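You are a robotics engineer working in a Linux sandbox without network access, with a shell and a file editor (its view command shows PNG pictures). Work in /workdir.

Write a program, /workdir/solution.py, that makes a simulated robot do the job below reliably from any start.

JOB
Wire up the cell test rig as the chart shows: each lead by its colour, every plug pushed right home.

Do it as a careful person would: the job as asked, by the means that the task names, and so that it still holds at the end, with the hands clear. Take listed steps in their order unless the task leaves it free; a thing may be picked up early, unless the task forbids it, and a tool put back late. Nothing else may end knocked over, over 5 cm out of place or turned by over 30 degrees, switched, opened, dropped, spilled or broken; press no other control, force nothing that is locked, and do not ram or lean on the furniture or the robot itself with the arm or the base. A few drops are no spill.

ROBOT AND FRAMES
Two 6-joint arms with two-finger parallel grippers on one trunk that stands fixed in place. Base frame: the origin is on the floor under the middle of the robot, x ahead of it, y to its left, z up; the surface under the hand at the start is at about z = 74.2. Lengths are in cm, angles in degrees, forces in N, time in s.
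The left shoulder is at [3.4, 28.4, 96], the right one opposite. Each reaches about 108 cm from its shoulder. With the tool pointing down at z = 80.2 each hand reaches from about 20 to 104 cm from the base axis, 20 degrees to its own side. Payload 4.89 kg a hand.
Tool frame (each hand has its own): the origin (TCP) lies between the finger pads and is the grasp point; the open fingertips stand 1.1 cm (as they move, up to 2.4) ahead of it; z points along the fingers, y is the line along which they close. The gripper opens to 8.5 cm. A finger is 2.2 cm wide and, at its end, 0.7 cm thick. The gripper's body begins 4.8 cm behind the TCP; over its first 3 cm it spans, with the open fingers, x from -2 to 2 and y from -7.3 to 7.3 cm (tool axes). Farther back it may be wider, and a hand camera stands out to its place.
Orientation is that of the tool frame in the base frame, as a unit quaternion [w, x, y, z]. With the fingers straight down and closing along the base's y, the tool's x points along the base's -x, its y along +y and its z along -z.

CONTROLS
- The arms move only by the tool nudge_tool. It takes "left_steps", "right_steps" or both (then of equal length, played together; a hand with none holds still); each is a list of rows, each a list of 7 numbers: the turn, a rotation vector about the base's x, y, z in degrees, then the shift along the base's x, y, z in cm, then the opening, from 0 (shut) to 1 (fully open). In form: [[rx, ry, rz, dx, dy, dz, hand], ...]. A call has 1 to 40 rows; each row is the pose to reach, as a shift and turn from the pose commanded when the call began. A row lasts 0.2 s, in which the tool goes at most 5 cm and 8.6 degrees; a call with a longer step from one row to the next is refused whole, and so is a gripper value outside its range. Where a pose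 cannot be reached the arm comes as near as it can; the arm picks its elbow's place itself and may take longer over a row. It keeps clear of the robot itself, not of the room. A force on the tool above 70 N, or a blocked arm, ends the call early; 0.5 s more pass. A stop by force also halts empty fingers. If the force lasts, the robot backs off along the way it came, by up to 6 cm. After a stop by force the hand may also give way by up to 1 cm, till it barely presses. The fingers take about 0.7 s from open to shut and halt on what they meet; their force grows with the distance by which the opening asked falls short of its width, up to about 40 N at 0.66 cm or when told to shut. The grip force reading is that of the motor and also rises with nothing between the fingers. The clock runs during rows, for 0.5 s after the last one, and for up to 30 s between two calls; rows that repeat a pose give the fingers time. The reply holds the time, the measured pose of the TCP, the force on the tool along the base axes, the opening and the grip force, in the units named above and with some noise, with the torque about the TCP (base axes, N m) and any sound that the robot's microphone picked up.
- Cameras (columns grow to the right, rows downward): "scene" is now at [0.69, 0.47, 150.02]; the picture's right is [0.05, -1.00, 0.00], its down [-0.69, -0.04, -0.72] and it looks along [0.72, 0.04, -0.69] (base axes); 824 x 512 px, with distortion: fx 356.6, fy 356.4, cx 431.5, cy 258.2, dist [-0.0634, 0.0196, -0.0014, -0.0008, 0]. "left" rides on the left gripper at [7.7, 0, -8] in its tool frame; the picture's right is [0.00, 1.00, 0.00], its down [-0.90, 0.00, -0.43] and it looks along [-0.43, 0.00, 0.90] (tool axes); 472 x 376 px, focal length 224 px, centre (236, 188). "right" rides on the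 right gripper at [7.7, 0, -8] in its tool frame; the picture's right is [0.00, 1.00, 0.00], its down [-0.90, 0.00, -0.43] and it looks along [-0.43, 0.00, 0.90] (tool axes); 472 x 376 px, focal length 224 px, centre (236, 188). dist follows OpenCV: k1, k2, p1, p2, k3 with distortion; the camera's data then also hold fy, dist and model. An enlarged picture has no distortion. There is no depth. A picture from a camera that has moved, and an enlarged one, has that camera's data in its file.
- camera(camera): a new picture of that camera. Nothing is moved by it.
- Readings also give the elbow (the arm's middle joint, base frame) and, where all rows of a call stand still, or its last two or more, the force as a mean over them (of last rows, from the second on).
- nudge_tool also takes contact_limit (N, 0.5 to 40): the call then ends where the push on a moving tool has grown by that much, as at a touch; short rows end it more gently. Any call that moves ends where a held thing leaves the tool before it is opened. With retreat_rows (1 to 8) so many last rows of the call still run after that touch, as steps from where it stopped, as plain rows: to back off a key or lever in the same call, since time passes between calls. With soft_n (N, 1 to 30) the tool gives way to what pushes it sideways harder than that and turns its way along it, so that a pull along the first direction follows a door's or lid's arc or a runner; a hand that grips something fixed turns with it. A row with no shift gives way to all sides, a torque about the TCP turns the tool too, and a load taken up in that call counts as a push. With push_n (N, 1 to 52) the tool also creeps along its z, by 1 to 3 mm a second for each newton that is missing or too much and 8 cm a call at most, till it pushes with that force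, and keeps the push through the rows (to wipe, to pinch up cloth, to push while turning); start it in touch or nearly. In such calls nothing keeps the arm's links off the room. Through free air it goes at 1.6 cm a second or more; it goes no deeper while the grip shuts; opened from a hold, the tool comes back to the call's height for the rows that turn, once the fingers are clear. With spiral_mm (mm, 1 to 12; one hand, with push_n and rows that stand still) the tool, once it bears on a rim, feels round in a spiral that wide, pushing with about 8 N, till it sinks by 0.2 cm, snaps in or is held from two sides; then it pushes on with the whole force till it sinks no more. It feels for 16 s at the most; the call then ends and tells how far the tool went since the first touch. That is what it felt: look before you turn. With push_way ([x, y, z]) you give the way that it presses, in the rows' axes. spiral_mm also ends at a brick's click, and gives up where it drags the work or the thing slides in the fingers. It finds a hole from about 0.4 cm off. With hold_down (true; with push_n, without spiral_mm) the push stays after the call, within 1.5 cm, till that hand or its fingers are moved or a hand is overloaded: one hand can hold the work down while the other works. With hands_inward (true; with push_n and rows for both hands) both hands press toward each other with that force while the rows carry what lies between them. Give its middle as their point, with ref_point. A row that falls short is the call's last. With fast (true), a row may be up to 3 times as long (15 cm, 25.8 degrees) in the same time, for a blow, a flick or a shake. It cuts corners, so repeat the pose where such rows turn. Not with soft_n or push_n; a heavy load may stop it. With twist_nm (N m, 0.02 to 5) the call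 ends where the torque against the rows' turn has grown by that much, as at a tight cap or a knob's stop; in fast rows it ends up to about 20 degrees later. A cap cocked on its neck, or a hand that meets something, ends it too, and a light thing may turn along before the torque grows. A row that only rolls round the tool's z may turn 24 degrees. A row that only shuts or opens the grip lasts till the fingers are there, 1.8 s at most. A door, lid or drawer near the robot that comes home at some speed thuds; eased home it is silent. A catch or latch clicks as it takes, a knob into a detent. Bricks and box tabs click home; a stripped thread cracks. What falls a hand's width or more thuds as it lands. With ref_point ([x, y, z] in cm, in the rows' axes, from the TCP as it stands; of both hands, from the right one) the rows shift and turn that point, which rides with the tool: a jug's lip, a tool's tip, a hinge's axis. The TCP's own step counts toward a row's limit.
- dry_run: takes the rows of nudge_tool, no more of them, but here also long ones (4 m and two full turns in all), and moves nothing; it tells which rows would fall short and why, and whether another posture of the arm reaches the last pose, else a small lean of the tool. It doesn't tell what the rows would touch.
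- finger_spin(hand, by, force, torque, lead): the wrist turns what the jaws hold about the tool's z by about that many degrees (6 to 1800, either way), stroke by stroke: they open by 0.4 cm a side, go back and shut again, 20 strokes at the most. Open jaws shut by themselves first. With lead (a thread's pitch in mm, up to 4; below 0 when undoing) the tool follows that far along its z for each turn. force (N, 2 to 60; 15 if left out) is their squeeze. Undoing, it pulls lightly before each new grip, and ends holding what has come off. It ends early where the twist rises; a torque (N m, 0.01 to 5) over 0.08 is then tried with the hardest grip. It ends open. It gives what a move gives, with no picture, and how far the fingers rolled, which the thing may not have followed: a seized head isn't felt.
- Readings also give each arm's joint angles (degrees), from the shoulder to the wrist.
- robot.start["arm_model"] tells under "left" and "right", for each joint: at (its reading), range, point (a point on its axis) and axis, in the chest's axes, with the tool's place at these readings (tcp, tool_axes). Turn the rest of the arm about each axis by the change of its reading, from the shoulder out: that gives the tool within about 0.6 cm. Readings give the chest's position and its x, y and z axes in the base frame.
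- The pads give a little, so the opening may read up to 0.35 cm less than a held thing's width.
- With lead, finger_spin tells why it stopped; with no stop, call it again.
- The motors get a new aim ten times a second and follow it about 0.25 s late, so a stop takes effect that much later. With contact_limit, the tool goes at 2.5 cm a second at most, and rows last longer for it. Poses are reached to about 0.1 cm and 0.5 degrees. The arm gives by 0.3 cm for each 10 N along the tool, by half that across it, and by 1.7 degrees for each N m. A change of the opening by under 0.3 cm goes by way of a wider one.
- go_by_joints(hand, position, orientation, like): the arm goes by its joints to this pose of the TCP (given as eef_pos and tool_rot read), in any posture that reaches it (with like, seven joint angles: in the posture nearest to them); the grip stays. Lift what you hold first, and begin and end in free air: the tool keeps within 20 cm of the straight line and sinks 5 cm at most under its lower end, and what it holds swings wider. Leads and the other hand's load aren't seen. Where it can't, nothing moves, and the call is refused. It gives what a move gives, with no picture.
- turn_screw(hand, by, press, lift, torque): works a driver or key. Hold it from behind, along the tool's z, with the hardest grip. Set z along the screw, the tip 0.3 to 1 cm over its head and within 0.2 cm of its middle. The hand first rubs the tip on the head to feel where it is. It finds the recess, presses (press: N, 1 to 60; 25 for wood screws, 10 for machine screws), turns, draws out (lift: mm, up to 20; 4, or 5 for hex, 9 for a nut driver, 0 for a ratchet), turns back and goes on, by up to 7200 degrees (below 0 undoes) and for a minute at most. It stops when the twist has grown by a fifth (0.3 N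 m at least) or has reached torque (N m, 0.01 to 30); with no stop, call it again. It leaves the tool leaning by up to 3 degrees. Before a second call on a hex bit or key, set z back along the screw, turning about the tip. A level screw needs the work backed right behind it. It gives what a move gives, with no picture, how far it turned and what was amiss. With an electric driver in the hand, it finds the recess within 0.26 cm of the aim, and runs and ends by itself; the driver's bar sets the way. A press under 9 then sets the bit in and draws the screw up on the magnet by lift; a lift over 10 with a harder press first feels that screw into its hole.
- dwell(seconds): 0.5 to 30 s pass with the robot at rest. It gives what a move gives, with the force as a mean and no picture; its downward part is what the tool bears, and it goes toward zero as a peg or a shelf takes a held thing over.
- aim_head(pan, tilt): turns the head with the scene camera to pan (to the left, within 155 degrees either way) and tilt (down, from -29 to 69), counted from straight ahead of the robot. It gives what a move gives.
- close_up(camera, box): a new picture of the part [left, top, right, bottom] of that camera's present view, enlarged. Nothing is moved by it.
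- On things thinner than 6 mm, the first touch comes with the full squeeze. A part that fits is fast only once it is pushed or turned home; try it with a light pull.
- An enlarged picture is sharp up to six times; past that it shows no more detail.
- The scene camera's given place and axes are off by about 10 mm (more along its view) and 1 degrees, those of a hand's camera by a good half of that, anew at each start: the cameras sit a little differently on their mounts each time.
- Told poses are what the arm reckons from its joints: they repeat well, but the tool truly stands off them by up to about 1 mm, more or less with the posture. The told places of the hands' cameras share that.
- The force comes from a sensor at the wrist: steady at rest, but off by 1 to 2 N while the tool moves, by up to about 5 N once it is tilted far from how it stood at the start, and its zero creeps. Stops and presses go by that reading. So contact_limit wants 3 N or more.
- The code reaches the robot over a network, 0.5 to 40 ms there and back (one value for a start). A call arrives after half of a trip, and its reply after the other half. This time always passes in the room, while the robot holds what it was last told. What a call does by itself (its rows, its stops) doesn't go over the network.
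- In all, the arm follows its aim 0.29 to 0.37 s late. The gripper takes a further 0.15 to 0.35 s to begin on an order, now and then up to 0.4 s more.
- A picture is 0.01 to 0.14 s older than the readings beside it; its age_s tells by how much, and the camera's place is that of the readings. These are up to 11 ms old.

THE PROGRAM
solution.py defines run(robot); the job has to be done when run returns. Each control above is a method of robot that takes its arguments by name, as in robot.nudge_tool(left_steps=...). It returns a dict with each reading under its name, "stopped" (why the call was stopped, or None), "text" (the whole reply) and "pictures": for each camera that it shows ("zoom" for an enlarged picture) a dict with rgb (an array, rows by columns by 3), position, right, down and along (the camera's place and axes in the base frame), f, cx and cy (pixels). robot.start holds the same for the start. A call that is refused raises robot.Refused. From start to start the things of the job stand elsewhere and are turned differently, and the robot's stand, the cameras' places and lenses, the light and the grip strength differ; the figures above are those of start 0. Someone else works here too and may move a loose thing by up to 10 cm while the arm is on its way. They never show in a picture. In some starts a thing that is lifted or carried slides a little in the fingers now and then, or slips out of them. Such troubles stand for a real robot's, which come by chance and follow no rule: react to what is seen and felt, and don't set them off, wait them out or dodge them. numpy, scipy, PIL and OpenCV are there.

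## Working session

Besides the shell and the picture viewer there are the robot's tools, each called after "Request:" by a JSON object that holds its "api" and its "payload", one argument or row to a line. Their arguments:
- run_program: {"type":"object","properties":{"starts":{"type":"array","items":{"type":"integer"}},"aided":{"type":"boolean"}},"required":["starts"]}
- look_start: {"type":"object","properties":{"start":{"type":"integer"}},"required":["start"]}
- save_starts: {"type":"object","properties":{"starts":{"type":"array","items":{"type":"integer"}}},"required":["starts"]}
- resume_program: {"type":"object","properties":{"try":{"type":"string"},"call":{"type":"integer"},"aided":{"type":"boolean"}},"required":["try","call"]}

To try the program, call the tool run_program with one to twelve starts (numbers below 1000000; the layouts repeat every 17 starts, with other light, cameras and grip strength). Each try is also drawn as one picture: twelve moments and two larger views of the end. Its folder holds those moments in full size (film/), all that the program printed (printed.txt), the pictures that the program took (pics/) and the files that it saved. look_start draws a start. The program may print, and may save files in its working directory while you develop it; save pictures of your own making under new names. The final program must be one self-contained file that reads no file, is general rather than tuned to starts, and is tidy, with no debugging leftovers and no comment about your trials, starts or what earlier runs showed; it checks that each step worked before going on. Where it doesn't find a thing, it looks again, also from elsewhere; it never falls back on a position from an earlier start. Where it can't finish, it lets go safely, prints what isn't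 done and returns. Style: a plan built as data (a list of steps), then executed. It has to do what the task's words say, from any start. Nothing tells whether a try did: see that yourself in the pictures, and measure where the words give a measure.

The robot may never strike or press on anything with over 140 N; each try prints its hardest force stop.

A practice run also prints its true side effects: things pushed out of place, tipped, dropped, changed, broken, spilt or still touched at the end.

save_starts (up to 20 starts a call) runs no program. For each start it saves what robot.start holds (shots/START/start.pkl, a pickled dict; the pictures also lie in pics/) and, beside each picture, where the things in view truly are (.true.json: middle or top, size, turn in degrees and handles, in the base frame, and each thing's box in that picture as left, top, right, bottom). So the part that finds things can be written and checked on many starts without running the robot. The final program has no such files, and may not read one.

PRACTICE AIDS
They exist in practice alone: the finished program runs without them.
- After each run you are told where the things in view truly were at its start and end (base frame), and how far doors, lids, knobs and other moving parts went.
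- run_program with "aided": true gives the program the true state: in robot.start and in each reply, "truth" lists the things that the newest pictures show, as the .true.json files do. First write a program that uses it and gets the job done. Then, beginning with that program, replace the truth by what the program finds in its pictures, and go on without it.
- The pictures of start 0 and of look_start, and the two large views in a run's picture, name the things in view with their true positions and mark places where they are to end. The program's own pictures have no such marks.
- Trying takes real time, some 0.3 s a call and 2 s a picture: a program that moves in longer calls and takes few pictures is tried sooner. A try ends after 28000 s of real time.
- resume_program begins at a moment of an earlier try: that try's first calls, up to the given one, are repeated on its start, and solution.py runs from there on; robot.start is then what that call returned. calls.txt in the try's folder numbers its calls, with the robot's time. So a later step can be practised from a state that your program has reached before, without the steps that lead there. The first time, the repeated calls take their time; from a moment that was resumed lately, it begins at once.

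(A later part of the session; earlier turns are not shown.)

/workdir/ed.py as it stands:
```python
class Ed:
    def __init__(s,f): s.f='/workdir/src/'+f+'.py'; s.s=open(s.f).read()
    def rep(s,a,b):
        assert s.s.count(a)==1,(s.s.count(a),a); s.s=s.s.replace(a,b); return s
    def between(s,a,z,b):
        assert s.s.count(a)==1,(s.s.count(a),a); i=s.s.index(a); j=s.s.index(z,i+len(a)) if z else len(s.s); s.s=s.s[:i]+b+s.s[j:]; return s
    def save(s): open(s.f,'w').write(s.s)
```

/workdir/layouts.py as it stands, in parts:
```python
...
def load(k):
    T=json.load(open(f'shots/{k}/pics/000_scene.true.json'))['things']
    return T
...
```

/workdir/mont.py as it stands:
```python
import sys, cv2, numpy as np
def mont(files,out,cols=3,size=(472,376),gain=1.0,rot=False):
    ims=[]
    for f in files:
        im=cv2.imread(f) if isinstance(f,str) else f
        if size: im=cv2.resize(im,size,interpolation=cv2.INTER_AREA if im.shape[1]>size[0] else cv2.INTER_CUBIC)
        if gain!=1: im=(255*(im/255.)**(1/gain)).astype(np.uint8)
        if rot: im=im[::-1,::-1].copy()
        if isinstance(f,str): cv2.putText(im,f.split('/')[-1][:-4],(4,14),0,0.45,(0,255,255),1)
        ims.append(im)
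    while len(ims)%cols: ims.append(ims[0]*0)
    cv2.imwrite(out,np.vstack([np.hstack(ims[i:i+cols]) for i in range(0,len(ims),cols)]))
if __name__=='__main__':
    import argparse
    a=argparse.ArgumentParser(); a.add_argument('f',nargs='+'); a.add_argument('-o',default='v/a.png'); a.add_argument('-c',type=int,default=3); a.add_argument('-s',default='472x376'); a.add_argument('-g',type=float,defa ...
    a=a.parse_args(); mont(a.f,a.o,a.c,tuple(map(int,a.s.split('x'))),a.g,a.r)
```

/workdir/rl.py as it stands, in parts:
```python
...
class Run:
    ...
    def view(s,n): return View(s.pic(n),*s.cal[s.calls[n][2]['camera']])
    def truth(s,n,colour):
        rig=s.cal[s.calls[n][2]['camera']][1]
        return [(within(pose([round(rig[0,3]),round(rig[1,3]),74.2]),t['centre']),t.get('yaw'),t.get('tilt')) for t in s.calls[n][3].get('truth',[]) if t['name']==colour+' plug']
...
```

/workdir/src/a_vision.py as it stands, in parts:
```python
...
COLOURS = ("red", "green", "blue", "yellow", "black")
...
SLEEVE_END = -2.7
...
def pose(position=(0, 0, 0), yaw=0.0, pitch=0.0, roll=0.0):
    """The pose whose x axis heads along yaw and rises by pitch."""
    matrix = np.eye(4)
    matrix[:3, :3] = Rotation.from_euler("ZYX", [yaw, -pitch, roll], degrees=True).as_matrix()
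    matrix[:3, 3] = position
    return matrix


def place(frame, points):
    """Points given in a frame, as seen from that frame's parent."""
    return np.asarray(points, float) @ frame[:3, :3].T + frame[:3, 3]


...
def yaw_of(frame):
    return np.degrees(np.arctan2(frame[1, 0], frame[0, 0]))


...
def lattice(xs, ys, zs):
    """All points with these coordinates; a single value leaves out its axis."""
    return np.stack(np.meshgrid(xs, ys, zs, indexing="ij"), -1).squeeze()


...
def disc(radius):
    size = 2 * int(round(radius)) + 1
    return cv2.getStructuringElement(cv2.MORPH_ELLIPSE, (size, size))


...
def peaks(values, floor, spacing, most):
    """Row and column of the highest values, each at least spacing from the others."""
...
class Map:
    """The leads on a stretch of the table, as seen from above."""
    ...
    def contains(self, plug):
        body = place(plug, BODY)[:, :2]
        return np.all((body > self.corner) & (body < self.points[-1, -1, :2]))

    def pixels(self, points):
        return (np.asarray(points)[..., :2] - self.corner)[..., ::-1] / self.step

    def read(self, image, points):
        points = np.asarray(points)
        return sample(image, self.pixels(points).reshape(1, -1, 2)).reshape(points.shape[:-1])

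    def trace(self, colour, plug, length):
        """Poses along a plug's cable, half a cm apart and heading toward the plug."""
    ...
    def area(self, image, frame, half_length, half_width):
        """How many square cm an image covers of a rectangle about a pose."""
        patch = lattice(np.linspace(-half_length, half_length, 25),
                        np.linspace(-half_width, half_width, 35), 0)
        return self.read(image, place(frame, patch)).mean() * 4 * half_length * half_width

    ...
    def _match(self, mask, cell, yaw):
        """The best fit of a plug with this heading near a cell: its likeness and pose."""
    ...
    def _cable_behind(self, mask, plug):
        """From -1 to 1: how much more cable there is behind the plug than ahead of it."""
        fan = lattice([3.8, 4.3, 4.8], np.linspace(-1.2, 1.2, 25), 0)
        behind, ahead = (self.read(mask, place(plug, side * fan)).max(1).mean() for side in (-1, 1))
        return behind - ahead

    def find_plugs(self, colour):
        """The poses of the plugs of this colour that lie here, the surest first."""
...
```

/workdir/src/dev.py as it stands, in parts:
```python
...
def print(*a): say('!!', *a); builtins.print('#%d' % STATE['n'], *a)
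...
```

View /workdir/v/a.jpg

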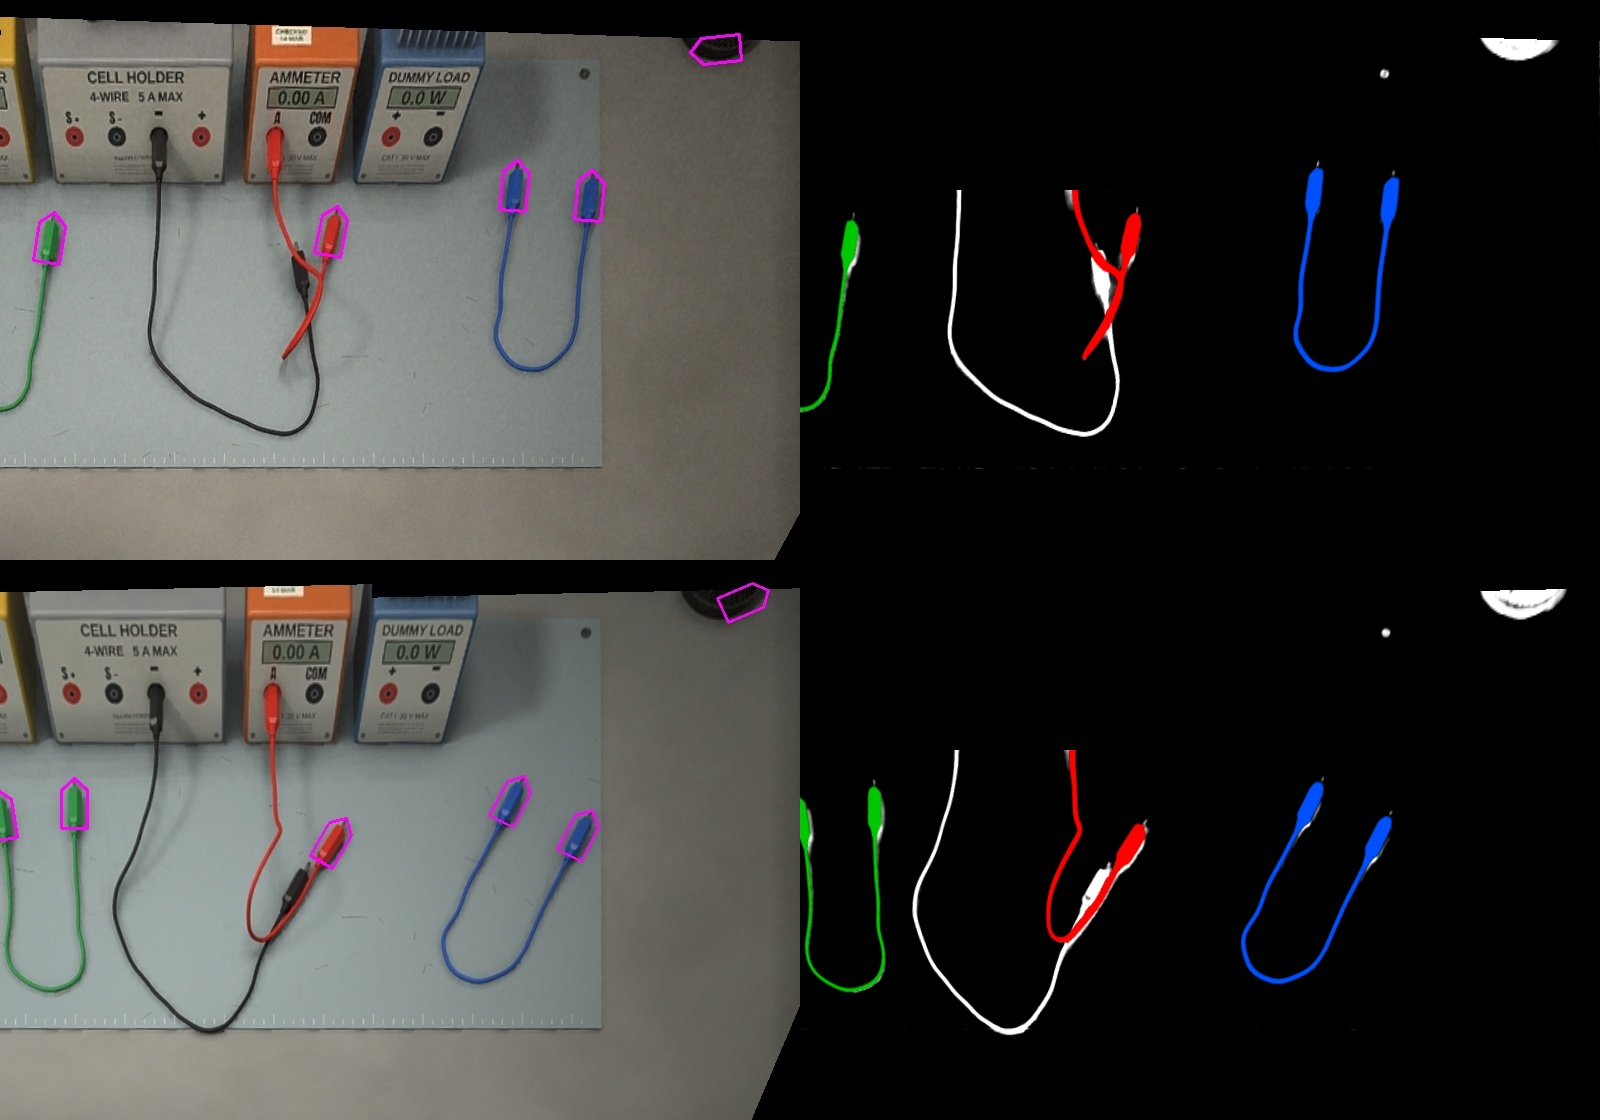

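```bash
cd /workdir && cat > t4.py <<'E'
from rl import *
for d,n0 in (('010_start16',110),('010_start1',112)):
    r=Run(d); l=[l for l in r.log if l[1]=='survey' and l[0]==n0][0]
    m=Map([r.view(n) for n in l[2]],(-50,18),(-60,60)); mask=m.masks['black']
    kernel = disc(6).astype(np.float32); f=cv2.filter2D(mask, -1, kernel / kernel.sum())
    for cell in peaks(f,.55,20,12):
        rough = [m._match(mask, cell, yaw) for yaw in range(0, 360, 12)]
        rough=sorted(rough,key=lambda fit: -fit[0] - 0.08 * m._cable_behind(mask, fit[1]))[:3]
        print(d,m.points[tuple(cell)][:2],round(f[tuple(cell)],2),[(round(float(s),2),p[:2,3],round(yaw_of(p)),round(float(m._cable_behind(mask,p)),1)) for s,p in rough])
E
python3 t4.py
```

```text
010_start16 [-10.5 -10.3] 1.0 [(0.71, array([-10.3, -10.2]), 12, 0.4), (0.73, array([-11. , -10.5]), -156, -0.5), (0.62, array([-10.2, -10.1]), 24, 0.5)]
010_start16 [ 13.4 -52.7] 1.0 [(0.74, array([ 13. , -52.1]), 96, 0.0), (0.71, array([ 13.1, -51.9]), -96, 0.1), (0.66, array([ 13.1, -52.6]), -84, 0.4)]
010_start16 [ 13.  -50.4] 1.0 [(0.74, array([ 13., -52.]), 96, 0.1), (0.71, array([ 13.1, -51.9]), -96, 0.1), (0.67, array([ 13.1, -51.6]), 84, 0.2)]
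010_start16 [14.6 59.9] 0.98 [(0.45, array([14.7, 61. ]), -96, 1.0), (0.43, array([14.5, 61. ]), -108, 1.0), (0.43, array([13.6, 60. ]), 0, 1.0)]
010_start16 [12.3 59.9] 0.97 [(0.43, array([13.6, 60. ]), 0, 1.0), (0.42, array([13.7, 60.1]), 12, 1.0), (0.36, array([13.6, 60.1]), -12, 1.0)]
010_start16 [ 8.3 59.9] 0.96 [(0.36, array([ 6.7, 60.2]), 168, 0.0), (0.32, array([ 9., 60.]), 180, 0.0), (0.31, array([ 8.2, 60. ]), 0, 0.0)]
010_start16 [ 5.5 59.9] 0.94 [(0.36, array([ 6.6, 60.2]), 168, 0.0), (0.31, array([ 6.9, 60. ]), 180, 0.0), (0.31, array([ 4.6, 60.1]), 0, 0.0)]
010_start16 [ 3.1 59.9] 0.93 [(0.36, array([ 1.9, 60.2]), 168, 0.0), (0.32, array([ 1.8, 60.1]), 0, 0.0), (0.31, array([ 1.9, 60.1]), 180, 0.0)]
010_start16 [10.3 59.8] 0.93 [(0.4, array([11.9, 60.2]), 168, -0.7), (0.31, array([ 9., 60.]), 0, 0.0), (0.31, array([ 9.8, 60.2]), 12, 0.0)]
010_start16 [ 0.5 59.9] 0.91 [(0.37, array([ 0.1, 60.2]), 168, 0.0), (0.32, array([ 1.8, 60.1]), 0, 0.0), (0.32, array([ 0.3, 60.1]), 180, 0.0)]
010_start16 [13.5 52.8] 0.89 [(0.45, array([12.9, 52.9]), 24, 0.9), (0.45, array([12.5, 52.8]), 0, 1.0), (0.42, array([12.5, 52.8]), 12, 1.0)]
010_start16 [14.2 44. ] 0.89 [(0.68, array([13. , 43.8]), 12, 1.0), (0.55, array([12.9, 43.7]), 0, 1.0), (0.47, array([13.2, 43.8]), 24, 1.0)]
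010_start1 [ 14.3 -52.1] 1.0 [(0.61, array([ 13.5, -51.3]), -108, -0.3), (0.53, array([ 13.5, -53.7]), -72, 0.6), (0.52, array([ 13.6, -50.9]), 72, 0.6)]
010_start1 [ 14.2 -49.3] 0.99 [(0.52, array([ 13.6, -50.9]), 72, 0.6), (0.52, array([ 13.8, -50.4]), 60, 0.3), (0.58, array([ 13.6, -50.9]), -108, -0.6)]
010_start1 [ 14.4 -54.1] 0.99 [(0.55, array([ 13.7, -54.2]), -72, 1.0), (0.53, array([ 14. , -54.3]), -96, 1.0), (0.56, array([ 13.8, -54.4]), -60, 0.6)]
010_start1 [12.3 59.9] 0.99 [(0.44, array([12.9, 61. ]), -96, 1.0), (0.43, array([12.6, 61. ]), -108, 1.0), (0.42, array([11.8, 60.1]), 12, 1.0)]
010_start1 [10.  59.9] 0.99 [(0.41, array([11.6, 60.1]), 12, 1.0), (0.4, array([11.6, 60.1]), 0, 1.0), (0.34, array([11.6, 60.1]), -12, 1.0)]
010_start1 [ 7.6 59.9] 0.98 [(0.36, array([ 9.2, 60.1]), 168, -0.3), (0.3, array([ 9.2, 60.1]), 12, 0.0), (0.29, array([ 6. , 60.1]), 180, 0.0)]
010_start1 [ 5.4 59.9] 0.98 [(0.36, array([ 4.4, 60.2]), 168, 0.0), (0.3, array([ 3.8, 60.1]), 12, 0.0), (0.29, array([ 4. , 60.1]), 0, 0.0)]
010_start1 [ 2.4 59.9] 0.97 [(0.36, array([ 2.5, 60.2]), 168, 0.0), (0.31, array([ 2.9, 60.1]), 12, 0.0), (0.3, array([ 2.4, 60.1]), 180, 0.0)]
010_start1 [-15.1  -9.4] 0.97 [(0.72, array([-14.8,  -9.4]), -24, 0.9), (0.73, array([-15. ,  -9.4]), 144, -0.2), (0.66, array([-14.7,  -9.7]), -36, 0.5)]
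010_start1 [-1.  59.9] 0.97 [(0.36, array([-2.5, 60.2]), 168, 0.0), (0.32, array([-2.2, 60.2]), 12, 0.0), (0.3, array([-2.3, 60.1]), 0, 0.0)]
010_start1 [-3.4 59.9] 0.96 [(0.36, array([-2.3, 60.2]), 168, 0.0), (0.31, array([-2.2, 60.2]), 12, 0.0), (0.3, array([-2.3, 60.1]), 0, 0.0)]
010_start1 [-5.8 59.9] 0.96 [(0.36, array([-6.6, 60.2]), 168, 0.0), (0.31, array([-5.2, 60.2]), 12, 0.0), (0.29, array([-5.2, 60.1]), 180, 0.0)]
```

```bash
cd /workdir && nproc && cat > t5.py <<'E'
# survey candidates against truth over all surveys (parallel)
from rl import *
import sys,multiprocessing as mp,time
cv2.setNumThreads(1)
def job(d):
    r=Run(d); out=[]; chart=[l for l in r.log if l[1]=='chart'][0][3]
    for k,l in enumerate([l for l in r.log if l[1]=='survey'][:20]):
        t0=time.process_time()
        m=Map([r.view(n) for n in l[2]],*BENCH) if 'BENCH' in globals() else Map([r.view(n) for n in l[2]],(-50,18),(-60,60))
        for c in COLOURS:
            ts=[t for n in l[2] for t in r.truth(n,c) if not(t[0][2]>4 and t[0][0]>-2.5)]; ps=m.find_plugs(c); need=len(set(chart[c])-l[3]['filled'])
            for i,p in enumerate(ps):
                e=[(np.linalg.norm((t[0]-place(p,[.15,0,0]))[:2]),abs((yaw_of(p)-t[1])%180-90)) for t in ts]
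                e=min(e,default=(99,0))
                out.append((d[-11:],l[0],c,i<need,round(e[0],2),round(e[1]),np.round(p[:2,3]).tolist(),len(m.trace(c,p,10))))
            if len(ps)<need: out.append((d[-11:],l[0],c,'MISS',0,0,[np.round(t[0]).tolist() for t in ts],0))
    return out,time.process_time()-t0
if __name__=='__main__':
    res=mp.Pool(4).map(job,sorted(glob.glob('/workdir/runs/'+sys.argv[1]))); out=sum([r[0] for r in res],[])
    print('cpu',max(r[1] for r in res))
    used=[o for o in out if o[3] is True]; e=np.array([o[4:6] for o in used if o[4]<5]); print(len(used),np.median(e,0),np.percentile(e,95,axis=0))
    seen=set()
    for o in out:
        key=(o[0],o[2],str(o[6]))
        if (o[3] is not True or o[4]>.6 or o[5]>12 or o[7]<12) and key not in seen: seen.add(key); print(*o)
E
export OMP_NUM_THREADS=1 OPENBLAS_NUM_THREADS=1; python3 - <<'E'
from ed import Ed
Ed('a_vision').between("""        turns = np.arange(-24, 25, 4)
""","""            turn = turns[np.argmax""","""        turns = np.arange(-24, 25, 4)
        feelers = np.array([place(pose(yaw=turn), lattice(-np.arange(0.3, 4, 0.15), 0, 0))
                            for turn in turns])
        path = [plug @ pose([SLEEVE_END, 0, 0])]
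        while len(path) <= 2 * length:
            # The far part of a feeler finds the cable again where another one crosses it.
            felt = self.read(self.masks[colour], place(path[-1], feelers))
            scores = np.maximum(felt[:, :10].mean(1), 0.4 * felt[:, -10:].mean(1))
            if scores.max() < 0.25:
                break
""").between("""    def contains(self, plug):
""","""    def pixels(""","").between("""    def find_plugs(self, colour):
""","""        plugs = []
""",'''    def find_plugs(self, colour):
        """The poses of the plugs of this colour that lie here, the surest first."""
        own, found = self.masks[colour], []
        maybe = np.maximum(own, 0.35 * self.masks["cable"])
        kernel = disc(0.6 / self.step).astype(np.float32)
        for cell in peaks(cv2.filter2D(own, -1, kernel / kernel.sum()), 0.5, 2 / self.step, 20):
            rough = [self._match(maybe, cell, yaw) for yaw in range(0, 360, 12)]
            _, best = max(rough, key=lambda fit: fit[0] + 0.08 * self._cable_behind(own, fit[1]))
            fine = [self._match(maybe, cell, yaw_of(best) + turn) for turn in range(-6, 7, 3)]
            likeness, plug = max(fine, key=lambda fit: fit[0])
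            score = likeness + 0.015 * len(self.trace(colour, plug, 10))
            # Other things stand round the mat, so only a clear plug on a long cable counts there.
            on_mat = plug[0, 3] < 6 and abs(plug[1, 3]) < 45
            if likeness > 0.45 and (on_mat or score > 1.15):
                found.append((score, plug))
''').save()
Ed('b_robot').rep("Map(views, (-50, 18), (-60, 60))","Map(views, *BENCH)").rep("MOST_FAILURES = 12\n","BENCH = (-50, 16), (-57, 57)\nMOST_FAILURES = 12\n").save()
E
time python3 t5.py '0[01][09]_*'
```

```text
2
cpu 4.306855478000017
1214 [0.07 1.  ] [0.18 2.  ]
009_start10 50 red False 1.53 2 [-17.0, -21.0] 21
009_start10 50 red False 1.75 2 [-20.0, -13.0] 21
009_start10 79 green False 1.29 1 [-6.0, 15.0] 21
009_start10 110 red False 1.74 1 [-16.0, -18.0] 21
009_start10 110 yellow False 1.6 1 [1.0, 30.0] 21
009_start10 110 black False 1.45 0 [-8.0, -9.0] 21
009_start10 143 red False 99 0 [-3.0, -7.0] 21
009_start10 143 red False 99 0 [-3.0, 0.0] 21
009_start10 190 black False 28.08 75 [-17.0, -17.0] 21
009_start10 255 black False 99 0 [-17.0, -8.0] 21
009_start10 255 black False 99 0 [-17.0, -6.0] 21
009_start10 255 black False 99 0 [-17.0, -10.0] 21
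009_start12 50 red False 1.5 0 [-13.0, -20.0] 21
009_start12 50 red False 1.62 0 [-11.0, -13.0] 21
009_start12 50 blue False 1.4 3 [-11.0, -30.0] 21
009_start12 50 blue False 1.62 0 [-9.0, -38.0] 21
009_start12 50 black False 2.01 0 [-8.0, 10.0] 21
009_start12 50 black False 2.85 3 [-18.0, -6.0] 21
009_start12 50 black False 11.97 30 [-18.0, 13.0] 21
009_start12 50 black False 16.16 6 [-30.0, -0.0] 21
009_start12 50 black False 19.59 60 [-31.0, 4.0] 21
009_start12 50 black False 17.99 60 [-31.0, 2.0] 21
009_start12 82 red False 12.43 6 [-19.0, -6.0] 21
009_start12 82 red False 9.51 6 [-17.0, -7.0] 18
009_start12 82 red False 12.79 39 [-3.0, -0.0] 21
009_start12 82 red False 7.68 3 [-15.0, -8.0] 15
009_start12 113 red False 1.57 0 [-10.0, -12.0] 21
009_start12 113 red False 13.67 60 [-19.0, -4.0] 1
009_start12 113 black False 20.13 73 [-18.0, -7.0] 21
009_start12 113 black False 24.93 61 [-16.0, -14.0] 21
009_start12 113 black False 14.58 83 [-18.0, 1.0] 21
009_start12 224 red False 99 0 [-3.0, -7.0] 21
009_start12 245 yellow False 1.91 1 [-28.0, 13.0] 21
009_start12 272 yellow False 1.82 13 [-24.0, 6.0] 1
009_start12 272 black False 99 0 [-3.0, -22.0] 21
009_start12 300 black False 99 0 [-18.0, -15.0] 21
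009_start12 325 blue False 1.35 1 [-26.0, 20.0] 21
009_start12 325 blue False 2.4 4 [-26.0, -8.0] 21
009_start12 354 blue False 1.79 4 [-22.0, 1.0] 21
/009_start3 50 red False 1.25 1 [-20.0, -14.0] 21
/009_start3 50 blue False 1.26 0 [-16.0, -28.0] 21
/009_start3 82 red False 1.6 0 [-18.0, -13.0] 21
/009_start3 82 red False 21.1 57 [-3.0, 0.0] 21
/009_start3 142 black False 17.56 77 [-19.0, -3.0] 21
/009_start3 170 black False 99 0 [-16.0, -15.0] 21
/009_start3 190 yellow False 1.35 0 [-26.0, -11.0] 21
/009_start3 219 yellow False 18.27 18 [-18.0, -8.0] 21
/009_start3 219 yellow False 2.1 3 [-21.0, 7.0] 21
/009_start3 219 black False 99 0 [-15.0, 1.0] 21
/009_start3 219 black False 99 0 [-3.0, -22.0] 21
/009_start3 219 black False 99 0 [-17.0, -12.0] 21
/009_start3 273 yellow False 1.47 1 [-13.0, -10.0] 21
/009_start3 362 blue False 2.15 0 [-21.0, -11.0] 21
/009_start4 50 red False 1.65 1 [-8.0, -14.0] 21
/009_start4 50 red False 13.9 32 [-20.0, -13.0] 21
/009_start4 50 blue False 1.46 1 [-11.0, -37.0] 21
/009_start4 50 black False 17.81 77 [-30.0, 1.0] 21
/009_start4 80 black False 1.78 1 [-16.0, 9.0] 21
/009_start4 134 black False 1.65 0 [-9.0, -9.0] 21
/009_start4 162 red False 1.56 1 [-8.0, -12.0] 21
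/009_start4 162 red False 12.54 28 [-3.0, -1.0] 21
/009_start4 162 yellow False 1.38 1 [2.0, 39.0] 21
/009_start4 162 black False 1.4 0 [-9.0, -8.0] 21
/009_start4 220 red False 99 0 [-3.0, -7.0] 21
/009_start4 242 yellow False 1.46 1 [-22.0, 11.0] 21
/009_start4 270 yellow False 1.72 2 [-20.0, 8.0] 21
/009_start4 270 black False 99 0 [-3.0, -22.0] 21
/009_start4 319 blue False 1.73 4 [-25.0, -8.0] 21
/009_start4 346 blue False 1.69 1 [-22.0, 1.0] 21
/009_start7 52 red False 1.6 1 [-16.0, -15.0] 21
/009_start7 52 red False 2.18 2 [-20.0, -9.0] 21
/009_start7 82 red False 1.55 2 [-15.0, -14.0] 21
/009_start7 82 red False 13.53 44 [-23.0, -5.0] 21
/009_start7 82 red False 11.94 41 [-22.0, -6.0] 21
/009_start7 82 red False 9.93 35 [-22.0, -8.0] 21
/009_start7 82 red False 18.23 31 [-3.0, -0.0] 21
/009_start7 82 red False 14.68 56 [-23.0, -3.0] 21
/009_start7 112 red False 6.95 1 [-17.0, -10.0] 21
/009_start7 112 red False 18.21 88 [-19.0, 2.0] 21
/009_start7 112 red False 8.67 10 [-18.0, -8.0] 16
/009_start7 112 black False 25.68 86 [-16.0, -15.0] 21
/009_start7 112 black False 21.43 88 [-18.0, -9.0] 21
/009_start7 142 red False 1.38 1 [-14.0, -15.0] 21
/009_start7 142 black False 99 0 [-17.0, -16.0] 21
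/009_start7 142 black False 99 0 [-17.0, -14.0] 21
/009_start7 142 black False 99 0 [-17.0, -8.0] 21
/009_start7 227 red False 99 0 [-3.0, -7.0] 21
/009_start7 227 black False 99 0 [-17.0, -7.0] 21
/009_start7 227 black False 99 0 [-17.0, -9.0] 21
/009_start7 227 black False 99 0 [-17.0, -6.0] 21
/009_start7 247 yellow False 1.42 3 [-25.0, 12.0] 21
/009_start7 274 yellow False 1.87 1 [-22.0, 4.0] 21
/009_start7 274 black False 99 0 [-17.0, -5.0] 21
/009_start7 325 red False 99 0 [-3.0, -8.0] 21
/009_start7 325 blue False 1.55 0 [-23.0, -9.0] 21
/009_start7 352 blue False 1.6 1 [-20.0, -3.0] 21
/009_start7 381 blue False 99 0 [-3.0, 8.0] 21
/009_start7 381 black False 99 0 [-3.0, 4.0] 21
/009_start8 50 blue False 1.55 1 [0.0, -34.0] 21
/009_start8 50 blue False 2.45 1 [-1.0, -41.0] 21
/009_start8 82 red False 1.42 2 [-17.0, -15.0] 21
/009_start8 82 red False 16.7 47 [-3.0, -7.0] 21
/009_start8 99 red False 17.04 49 [-17.0, 0.0] 21
/009_start8 131 blue False 1.55 1 [0.0, -41.0] 21
/009_start8 163 red False 99 0 [-3.0, -0.0] 21
/009_start8 163 blue False 3.56 1 [-2.0, -41.0] 21
/009_start8 268 yellow False 1.53 1 [-26.0, 10.0] 21
/009_start8 313 yellow False 1.72 3 [-22.0, 4.0] 21
/009_start8 313 black False 99 0 [-3.0, -22.0] 21
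/009_start8 394 blue False 1.78 1 [-24.0, 1.0] 21
/010_start0 50 red False 1.69 1 [-12.0, -14.0] 21
/010_start0 50 red False 1.78 1 [-9.0, -7.0] 21
/010_start0 110 black False 99 0 [-17.0, -7.0] 21
/010_start0 110 black False 99 0 [-17.0, -5.0] 21
/010_start0 110 black False 99 0 [-17.0, -10.0] 21
/010_start0 170 black False 99 0 [-16.0, -16.0] 21
/010_start0 170 black False 99 0 [-17.0, -8.0] 21
/010_start0 200 red False 1.69 1 [-11.0, -14.0] 21
/010_start0 200 red False 16.31 28 [-3.0, 0.0] 21
/010_start0 200 black False 99 0 [-17.0, -3.0] 21
/010_start0 200 black False 99 0 [-17.0, -9.0] 21
/010_start0 229 red False 99 0 [-3.0, -7.0] 21
/010_start0 249 yellow False 1.64 4 [-25.0, 10.0] 21
/010_start0 279 yellow False 1.87 2 [-22.0, 4.0] 21
/010_start0 279 black False 99 0 [-3.0, -22.0] 21
/010_start0 312 black False 99 0 [-17.0, -6.0] 21
/010_start0 364 blue False 2.09 2 [-22.0, 1.0] 21
/010_start0 393 blue False 99 0 [-3.0, 9.0] 21
/010_start1 50 red False 1.45 1 [-13.0, -22.0] 21
/010_start1 50 red False 1.55 1 [-13.0, -14.0] 21
/010_start1 50 black False 16.65 64 [-29.0, -1.0] 21
/010_start1 81 red False 10.24 11 [-19.0, -8.0] 20
/010_start1 81 red False 9.45 34 [-3.0, -7.0] 21
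/010_start1 81 red False 8.61 8 [-18.0, -9.0] 16
/010_start1 81 red False 7.17 5 [-16.0, -9.0] 14
/010_start1 259 yellow False 1.43 0 [-26.0, -19.0] 21
/010_start1 259 yellow False 1.56 4 [-24.0, 10.0] 21
/010_start1 289 yellow False 1.79 2 [-22.0, 4.0] 21
/010_start1 289 black False 99 0 [-3.0, -22.0] 21
/010_start1 319 black False 99 0 [-15.0, -15.0] 21
/010_start1 366 blue False 1.79 2 [-22.0, 1.0] 21
010_start10 50 red False 1.62 1 [-20.0, -13.0] 21
010_start10 50 red False 1.56 1 [-17.0, -21.0] 21
010_start10 50 yellow False 1.58 1 [-0.0, 37.0] 21
010_start10 78 blue False 1.4 1 [-8.0, -27.0] 21
010_start10 107 blue False 1.4 1 [-7.0, -19.0] 21
010_start10 135 red False 2.27 3 [-17.0, -18.0] 21
010_start10 135 red False 23.22 60 [-3.0, -0.0] 21
010_start10 135 yellow False 1.48 1 [0.0, 37.0] 21
010_start10 183 red False 1.38 0 [-30.0, -15.0] 21
010_start10 183 red False 31.89 57 [-3.0, 0.0] 21
010_start10 183 blue True 0.19 22 [-23.0, 20.0] 21
010_start10 183 blue False 1.46 2 [-22.0, -9.0] 21
010_start10 183 blue False 2.17 31 [-23.0, 18.0] 2
010_start10 183 yellow False 1.38 1 [2.0, 30.0] 21
010_start10 208 red False 1.47 3 [-29.0, -14.0] 21
010_start10 208 red False 11.53 15 [-25.0, -5.0] 21
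010_start10 208 blue True 0.13 1 [-11.0, 8.0] 3
010_start10 208 blue False 1.86 39 [-23.0, 19.0] 2
010_start10 322 red False 99 0 [-3.0, -7.0] 21
010_start10 322 red False 99 0 [-16.0, 0.0] 21
010_start10 341 yellow False 1.51 1 [-22.0, 11.0] 21
010_start10 371 yellow False 1.6 2 [-20.0, 9.0] 21
010_start10 371 black False 99 0 [-3.0, -22.0] 21
010_start10 401 red False 99 0 [-16.0, -0.0] 21
010_start10 401 yellow False 99 0 [-3.0, -11.0] 21
010_start10 401 black False 99 0 [-17.0, -12.0] 11
010_start13 50 red False 1.43 1 [-15.0, -20.0] 21
010_start13 50 red False 1.51 1 [-11.0, -14.0] 21
010_start13 50 blue False 1.47 1 [-7.0, -29.0] 21
010_start13 50 blue False 1.6 1 [-4.0, -36.0] 21
010_start13 81 red False 1.6 0 [-14.0, -19.0] 21
010_start13 81 red False 23.02 63 [-3.0, -0.0] 21
010_start13 112 red False 99 0 [-3.0, -8.0] 21
010_start13 131 black False 17.47 74 [-29.0, -0.0] 21
010_start13 162 black False 28.4 75 [-17.0, -17.0] 21
010_start13 193 black False 99 0 [-17.0, -7.0] 21
010_start13 193 black False 99 0 [-17.0, -6.0] 21
010_start13 193 black False 99 0 [-17.0, -9.0] 21
010_start13 268 yellow False 1.46 1 [-23.0, 11.0] 21
010_start13 297 yellow False 19.21 16 [-17.0, -9.0] 21
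010_start13 297 black False 99 0 [-17.0, -11.0] 21
010_start13 328 red False 99 0 [-17.0, -1.0] 21
010_start13 328 yellow False 99 0 [-17.0, -13.0] 21
010_start13 328 yellow False 99 0 [-17.0, -11.0] 21
010_start13 349 blue False 1.28 3 [-25.0, -9.0] 21
010_start13 349 blue False 1.29 2 [-26.0, 20.0] 21
010_start13 410 black False 99 0 [-3.0, 4.0] 21
010_start14 50 red False 1.25 1 [-9.0, -15.0] 21
010_start14 50 red False 1.25 1 [-10.0, -23.0] 21
010_start14 50 yellow False 1.43 0 [-4.0, 39.0] 21
010_start14 80 red False 1.73 1 [-9.0, -14.0] 20
010_start14 80 red False 8.26 34 [-3.0, -8.0] 21
010_start14 80 blue False 1.45 1 [-6.0, -40.0] 21
010_start14 167 black False 99 0 [-15.0, -14.0] 21
010_start14 245 yellow False 1.51 2 [-24.0, 10.0] 21
010_start14 273 yellow False 1.75 1 [-21.0, 8.0] 21
010_start14 273 black False 99 0 [-3.0, -22.0] 21
010_start14 352 blue False 1.72 2 [-22.0, 1.0] 21
010_start14 382 black False 99 0 [-3.0, 4.0] 21
010_start15 50 red False 1.76 2 [-16.0, -21.0] 21
010_start15 50 red False 1.86 1 [-17.0, -13.0] 21
010_start15 50 yellow False 1.33 3 [-3.0, 39.0] 21
010_start15 82 red False 1.46 1 [-14.0, -19.0] 21
010_start15 82 red False 23.02 64 [-3.0, -0.0] 21
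010_start15 82 red False 8.57 5 [-18.0, -13.0] 21
010_start15 82 red False 11.3 2 [-19.0, -11.0] 21
010_start15 139 red False 99 0 [-3.0, -8.0] 21
010_start15 139 black False 27.79 77 [-17.0, -18.0] 21
010_start15 170 red False 99 0 [-16.0, -0.0] 21
010_start15 170 black False 99 0 [-17.0, -8.0] 21
010_start15 170 black False 99 0 [-17.0, -9.0] 21
010_start15 170 black False 99 0 [-17.0, -11.0] 21
010_start15 170 black False 99 0 [-17.0, -6.0] 21
010_start15 230 black False 99 0 [-17.0, -10.0] 21
010_start15 251 blue False 1.51 4 [-26.0, -9.0] 21
010_start15 280 blue False 1.69 3 [-22.0, 1.0] 21
010_start15 308 black False 99 0 [-3.0, 4.0] 21
010_start15 344 yellow False 1.6 3 [-25.0, 10.0] 21
010_start15 373 yellow False 1.89 3 [-22.0, 4.0] 21
010_start15 390 yellow False 1.69 1 [-16.0, 3.0] 21
010_start15 390 black False 99 0 [-17.0, -12.0] 21
010_start15 390 black False 99 0 [-17.0, -14.0] 13
010_start15 419 red False 99 0 [-15.0, 0.0] 21
010_start16 50 red False 1.55 1 [-8.0, -21.0] 21
010_start16 50 red False 1.65 0 [-7.0, -14.0] 21
010_start16 50 black False 20.24 79 [-29.0, -6.0] 21
010_start16 79 red False 9.79 17 [-15.0, -10.0] 19
010_start16 79 red False 5.92 31 [-3.0, -8.0] 21
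010_start16 79 red False 2.2 2 [-8.0, -13.0] 17
010_start16 79 red False 4.13 40 [-8.0, -10.0] 9
010_start16 79 black True 0.65 2 [-10.0, -10.0] 21
010_start16 201 red False 99 0 [-3.0, -6.0] 21
010_start16 279 yellow False 1.42 1 [-24.0, 11.0] 21
/010_start2 56 red False 1.37 1 [-10.0, -15.0] 21
/010_start2 56 blue False 1.42 2 [-11.0, -33.0] 21
/010_start2 56 blue False 1.46 2 [-7.0, -39.0] 21
/010_start2 86 red False 1.6 1 [-10.0, -14.0] 19
/010_start2 86 red False 8.25 34 [-3.0, -8.0] 21
/010_start2 86 red False 9.27 8 [-16.0, -10.0] 18
/010_start2 117 red False 99 0 [-3.0, -7.0] 21
/010_start2 117 blue False 2.36 2 [-8.0, -39.0] 21
/010_start2 146 black False 27.17 73 [-18.0, -18.0] 21
/010_start2 176 red False 99 0 [-3.0, -0.0] 21
/010_start2 255 yellow False 1.55 4 [-24.0, 10.0] 21
/010_start2 285 yellow False 2.28 2 [-22.0, 3.0] 21
/010_start2 285 black False 99 0 [-17.0, -4.0] 21
/010_start2 333 blue False 1.78 5 [-26.0, -9.0] 21
/010_start2 362 blue False 1.67 3 [-22.0, 1.0] 21
/010_start2 392 black False 99 0 [-3.0, 4.0] 21
/010_start5 50 red False 1.43 0 [-9.0, -7.0] 21
/010_start5 50 red False 1.65 0 [-12.0, -14.0] 21
/010_start5 50 blue False 1.36 0 [-18.0, -33.0] 21
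/010_start5 78 black False 24.08 78 [-19.0, -14.0] 21
/010_start5 78 black False 26.03 75 [-18.0, -16.0] 21
/010_start5 78 black False 22.37 72 [-19.0, -12.0] 21
/010_start5 78 black False 19.71 78 [-21.0, -8.0] 21
/010_start5 78 black False 18.71 78 [-22.0, -6.0] 21
/010_start5 107 black False 99 0 [-17.0, -17.0] 21
/010_start5 107 black False 99 0 [-17.0, -14.0] 21
/010_start5 107 black False 99 0 [-17.0, -10.0] 21
/010_start5 166 red False 15.9 29 [-3.0, -0.0] 21
/010_start5 166 black False 99 0 [-16.0, -16.0] 21
/010_start5 166 black False 99 0 [-16.0, -12.0] 21
/010_start5 194 red False 99 0 [-3.0, -7.0] 21
/010_start5 194 black False 99 0 [-17.0, -7.0] 21
/010_start5 194 black False 99 0 [-17.0, -6.0] 21
/010_start5 275 blue False 2.96 0 [-20.0, -33.0] 21
/010_start5 275 yellow False 1.99 3 [-21.0, 4.0] 21
/010_start5 304 blue False 1.95 0 [-20.0, -26.0] 21
/010_start5 323 blue False 1.24 3 [-26.0, -9.0] 21
/010_start5 352 blue False 1.69 2 [-22.0, 1.0] 21
/010_start5 381 blue False 99 0 [-3.0, 8.0] 21
/010_start5 381 black False 99 0 [-3.0, 4.0] 21
/010_start6 50 red False 1.25 0 [-7.0, -18.0] 21
/010_start6 50 red False 1.55 0 [-8.0, -10.0] 21
/010_start6 78 black False 22.86 82 [-14.0, -7.0] 21
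/010_start6 78 black False 21.49 82 [-15.0, -5.0] 21
/010_start6 107 black False 99 0 [-16.0, -14.0] 21
/010_start6 107 black False 99 0 [-17.0, -12.0] 21
/010_start6 162 black False 99 0 [-16.0, -12.0] 21
/010_start6 192 red False 1.51 1 [-7.0, -17.0] 21
/010_start6 192 red False 17.61 35 [-3.0, -0.0] 21
/010_start6 192 black False 99 0 [-17.0, -7.0] 21
/010_start6 222 red False 99 0 [-3.0, 0.0] 21
/010_start6 222 red False 99 0 [-3.0, -7.0] 21
/010_start6 222 red False 99 0 [-17.0, -1.0] 21
/010_start6 222 black False 99 0 [-17.0, -8.0] 21
/010_start6 222 black False 99 0 [-17.0, -9.0] 21
/010_start6 241 yellow False 1.47 2 [-25.0, 10.0] 21
/010_start6 269 yellow False 1.91 3 [-22.0, 4.0] 21
/010_start6 269 black False 99 0 [-3.0, -22.0] 21
/010_start6 319 blue False 1.21 1 [-27.0, -9.0] 21
/010_start6 347 blue False 1.72 2 [-23.0, 1.0] 21
/010_start9 50 red False 1.67 2 [-13.0, -14.0] 21
/010_start9 50 red False 1.67 2 [-12.0, -21.0] 21
/010_start9 50 blue False 1.21 1 [-17.0, -28.0] 21
/010_start9 50 blue False 1.35 1 [-12.0, -34.0] 21
/010_start9 50 yellow False 1.42 2 [-3.0, 34.0] 21
/010_start9 50 yellow False 1.64 5 [1.0, 40.0] 21
/010_start9 80 red False 1.41 2 [-11.0, -11.0] 21
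/010_start9 80 red False 14.51 56 [-3.0, -0.0] 21
/010_start9 80 red False 8.51 2 [-16.0, -6.0] 21
/010_start9 110 red False 1.76 1 [-12.0, -12.0] 21
/010_start9 110 black False 21.41 67 [-17.0, -6.0] 21
/010_start9 170 red False 99 0 [-3.0, -7.0] 21
/010_start9 170 black False 99 0 [-17.0, -3.0] 21
/010_start9 248 yellow False 1.41 1 [-26.0, -19.0] 21
/010_start9 248 yellow False 1.75 5 [-27.0, 11.0] 21
/010_start9 276 black False 99 0 [-3.0, -23.0] 21
/010_start9 293 yellow False 1.69 2 [-15.0, 1.0] 21
/010_start9 293 black False 99 0 [-17.0, -4.0] 21
/010_start9 325 yellow False 99 0 [-3.0, -11.0] 21
/010_start9 325 black False 99 0 [-17.0, -5.0] 21
/010_start9 325 black False 99 0 [-16.0, -7.0] 21
/010_start9 344 blue False 1.28 4 [-25.0, -9.0] 21
real	7m16.871s
user	13m45.475s
sys	0m10.845s
```

```bash
cd /workdir && cat > t6.py <<'E'
# features of survey candidates
from rl import *
import sys,multiprocessing as mp,time
cv2.setNumThreads(1)
def job(d):
    r=Run(d); out=[]; chart=[l for l in r.log if l[1]=='chart'][0][3]
    for k,l in enumerate([l for l in r.log if l[1]=='survey'][:18]):
        m=Map([r.view(n) for n in l[2]],*BENCH)
        for c in COLOURS:
            if not set(chart[c])-l[3]['filled']: continue
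            ts=[t for n in l[2] for t in r.truth(n,c) if not(t[0][2]>4 and t[0][0]>-2.5)]
            key=(c,str([np.round(t[0]) for t in ts]))
            if c in('blue','yellow','green') and any(o[-1]==key for o in out): continue
            own=m.masks[c]; maybe=np.maximum(own,.35*m.masks['cable']); kernel=disc(6).astype(np.float32); f=cv2.filter2D(own,-1,kernel/kernel.sum())
            for cell in peaks(f,.5,20,20):
                rough=[m._match(maybe,cell,yaw) for yaw in range(0,360,12)]
                _,best=max(rough,key=lambda fit:fit[0]+.08*m._cable_behind(own,fit[1]))
                s,p=max([m._match(maybe,cell,yaw_of(best)+t) for t in range(-6,7,3)],key=lambda f:f[0])
                e=min([np.linalg.norm((t[0]-place(p,[.15,0,0]))[:2]) for t in ts],default=99)
                out.append((d[-11:],l[0],c,p[0,3],p[1,3],e,f[tuple(cell)],s,m._cable_behind(own,p),len(m.trace(c,p,10)),m.area(own,p,1.2,.5)/2.4,key))
    return out
if __name__=='__main__':
    pickle.dump(sum(mp.Pool(2).map(job,sorted(glob.glob('/workdir/runs/'+sys.argv[1]))),[]),open('v/feat.pkl','wb'))
E
export OMP_NUM_THREADS=1 OPENBLAS_NUM_THREADS=1; time python3 t6.py '0[01][09]_*'; cat > t7.py <<'E'
import pickle,numpy as np
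F=pickle.load(open('v/feat.pkl','rb'))
f=lambda o:' '.join('%.2f'%x if isinstance(x,(float,np.floating)) else str(x) for x in o[:-1])
T=[o for o in F if o[5]<.8]; X=[o for o in F if o[5]>4]; rim=lambda o:o[3]>6 or abs(o[4])>45
print(len(T),len(X),'x y e peak like behind trace fill')
for i in (7,8,10): print('true low',i); [print('  ',f(o)) for o in sorted(T,key=lambda o:o[i])[:4]]
for i in (7,10): print('false high',i); [print('  ',f(o)) for o in sorted([o for o in X if not rim(o)],key=lambda o:-o[i])[:5]]
print('rim'); [print('  ',f(o)) for o in sorted([o for o in X if rim(o)],key=lambda o:-o[7]-.015*o[9])[:5]]
E
python3 t7.py
```

```text
1018 2615 x y e peak like behind trace fill
true low 7
   /009_start3 190 green -12.70 0.70 0.46 0.67 0.56 1.00 21 0.45
   /009_start3 170 green -12.60 0.70 0.39 0.73 0.56 1.00 21 0.51
   /009_start3 190 green -12.40 0.70 0.17 0.65 0.58 1.00 21 0.45
   009_start12 82 black -16.30 -6.70 0.79 0.79 0.59 0.84 21 0.94
true low 8
   010_start10 208 blue -11.40 8.10 0.06 1.00 0.92 0.16 2 1.00
   009_start12 82 black -15.60 -7.10 0.04 0.91 0.61 0.16 21 0.96
   010_start10 208 blue -11.30 8.20 0.13 0.88 0.91 0.22 3 1.00
   010_start16 135 black -9.80 -10.10 0.55 1.00 0.64 0.27 21 0.92
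true low 10
   /009_start3 190 green -12.40 0.70 0.17 0.65 0.58 1.00 21 0.45
   /009_start3 190 green -12.70 0.70 0.46 0.67 0.56 1.00 21 0.45
   /009_start3 170 green -12.10 0.60 0.16 0.81 0.61 1.00 21 0.51
   /009_start3 170 green -12.60 0.70 0.39 0.73 0.56 1.00 21 0.51
false high 7
   /010_start1 112 red -16.40 -9.40 7.17 0.80 0.57 0.00 14 0.67
   /010_start1 81 red -16.40 -9.40 7.17 0.80 0.57 0.00 14 0.66
   /010_start1 119 red -16.40 -9.40 7.17 0.80 0.57 0.00 14 0.66
   010_start16 162 red -14.00 -10.80 8.98 0.75 0.57 0.33 17 0.85
   010_start16 133 red -14.00 -10.80 8.98 0.75 0.57 0.33 17 0.85
false high 10
   /009_start7 112 black -16.20 -14.00 25.19 0.73 0.51 0.68 21 0.89
   /009_start7 112 black -16.10 -14.60 25.68 0.95 0.55 0.40 21 0.87
   /009_start7 112 black -16.10 -14.60 25.68 0.64 0.55 0.40 21 0.87
   010_start16 117 red -14.00 -10.80 8.98 0.75 0.56 0.33 17 0.85
   010_start16 133 red -14.00 -10.80 8.98 0.75 0.57 0.33 17 0.85
rim
   010_start16 144 black 13.00 43.80 58.34 0.90 0.69 1.00 21 0.89
   010_start16 144 black 13.00 43.80 58.34 0.83 0.69 1.00 21 0.89
   010_start16 135 black 13.00 43.80 58.34 0.88 0.68 1.00 21 0.89
   010_start16 169 black 13.10 43.80 58.38 0.83 0.68 1.00 21 0.89
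   010_start16 135 black 13.00 43.80 58.34 0.81 0.68 1.00 21 0.89
real	3m2.178s
user	5m21.173s
sys	0m7.805s
```

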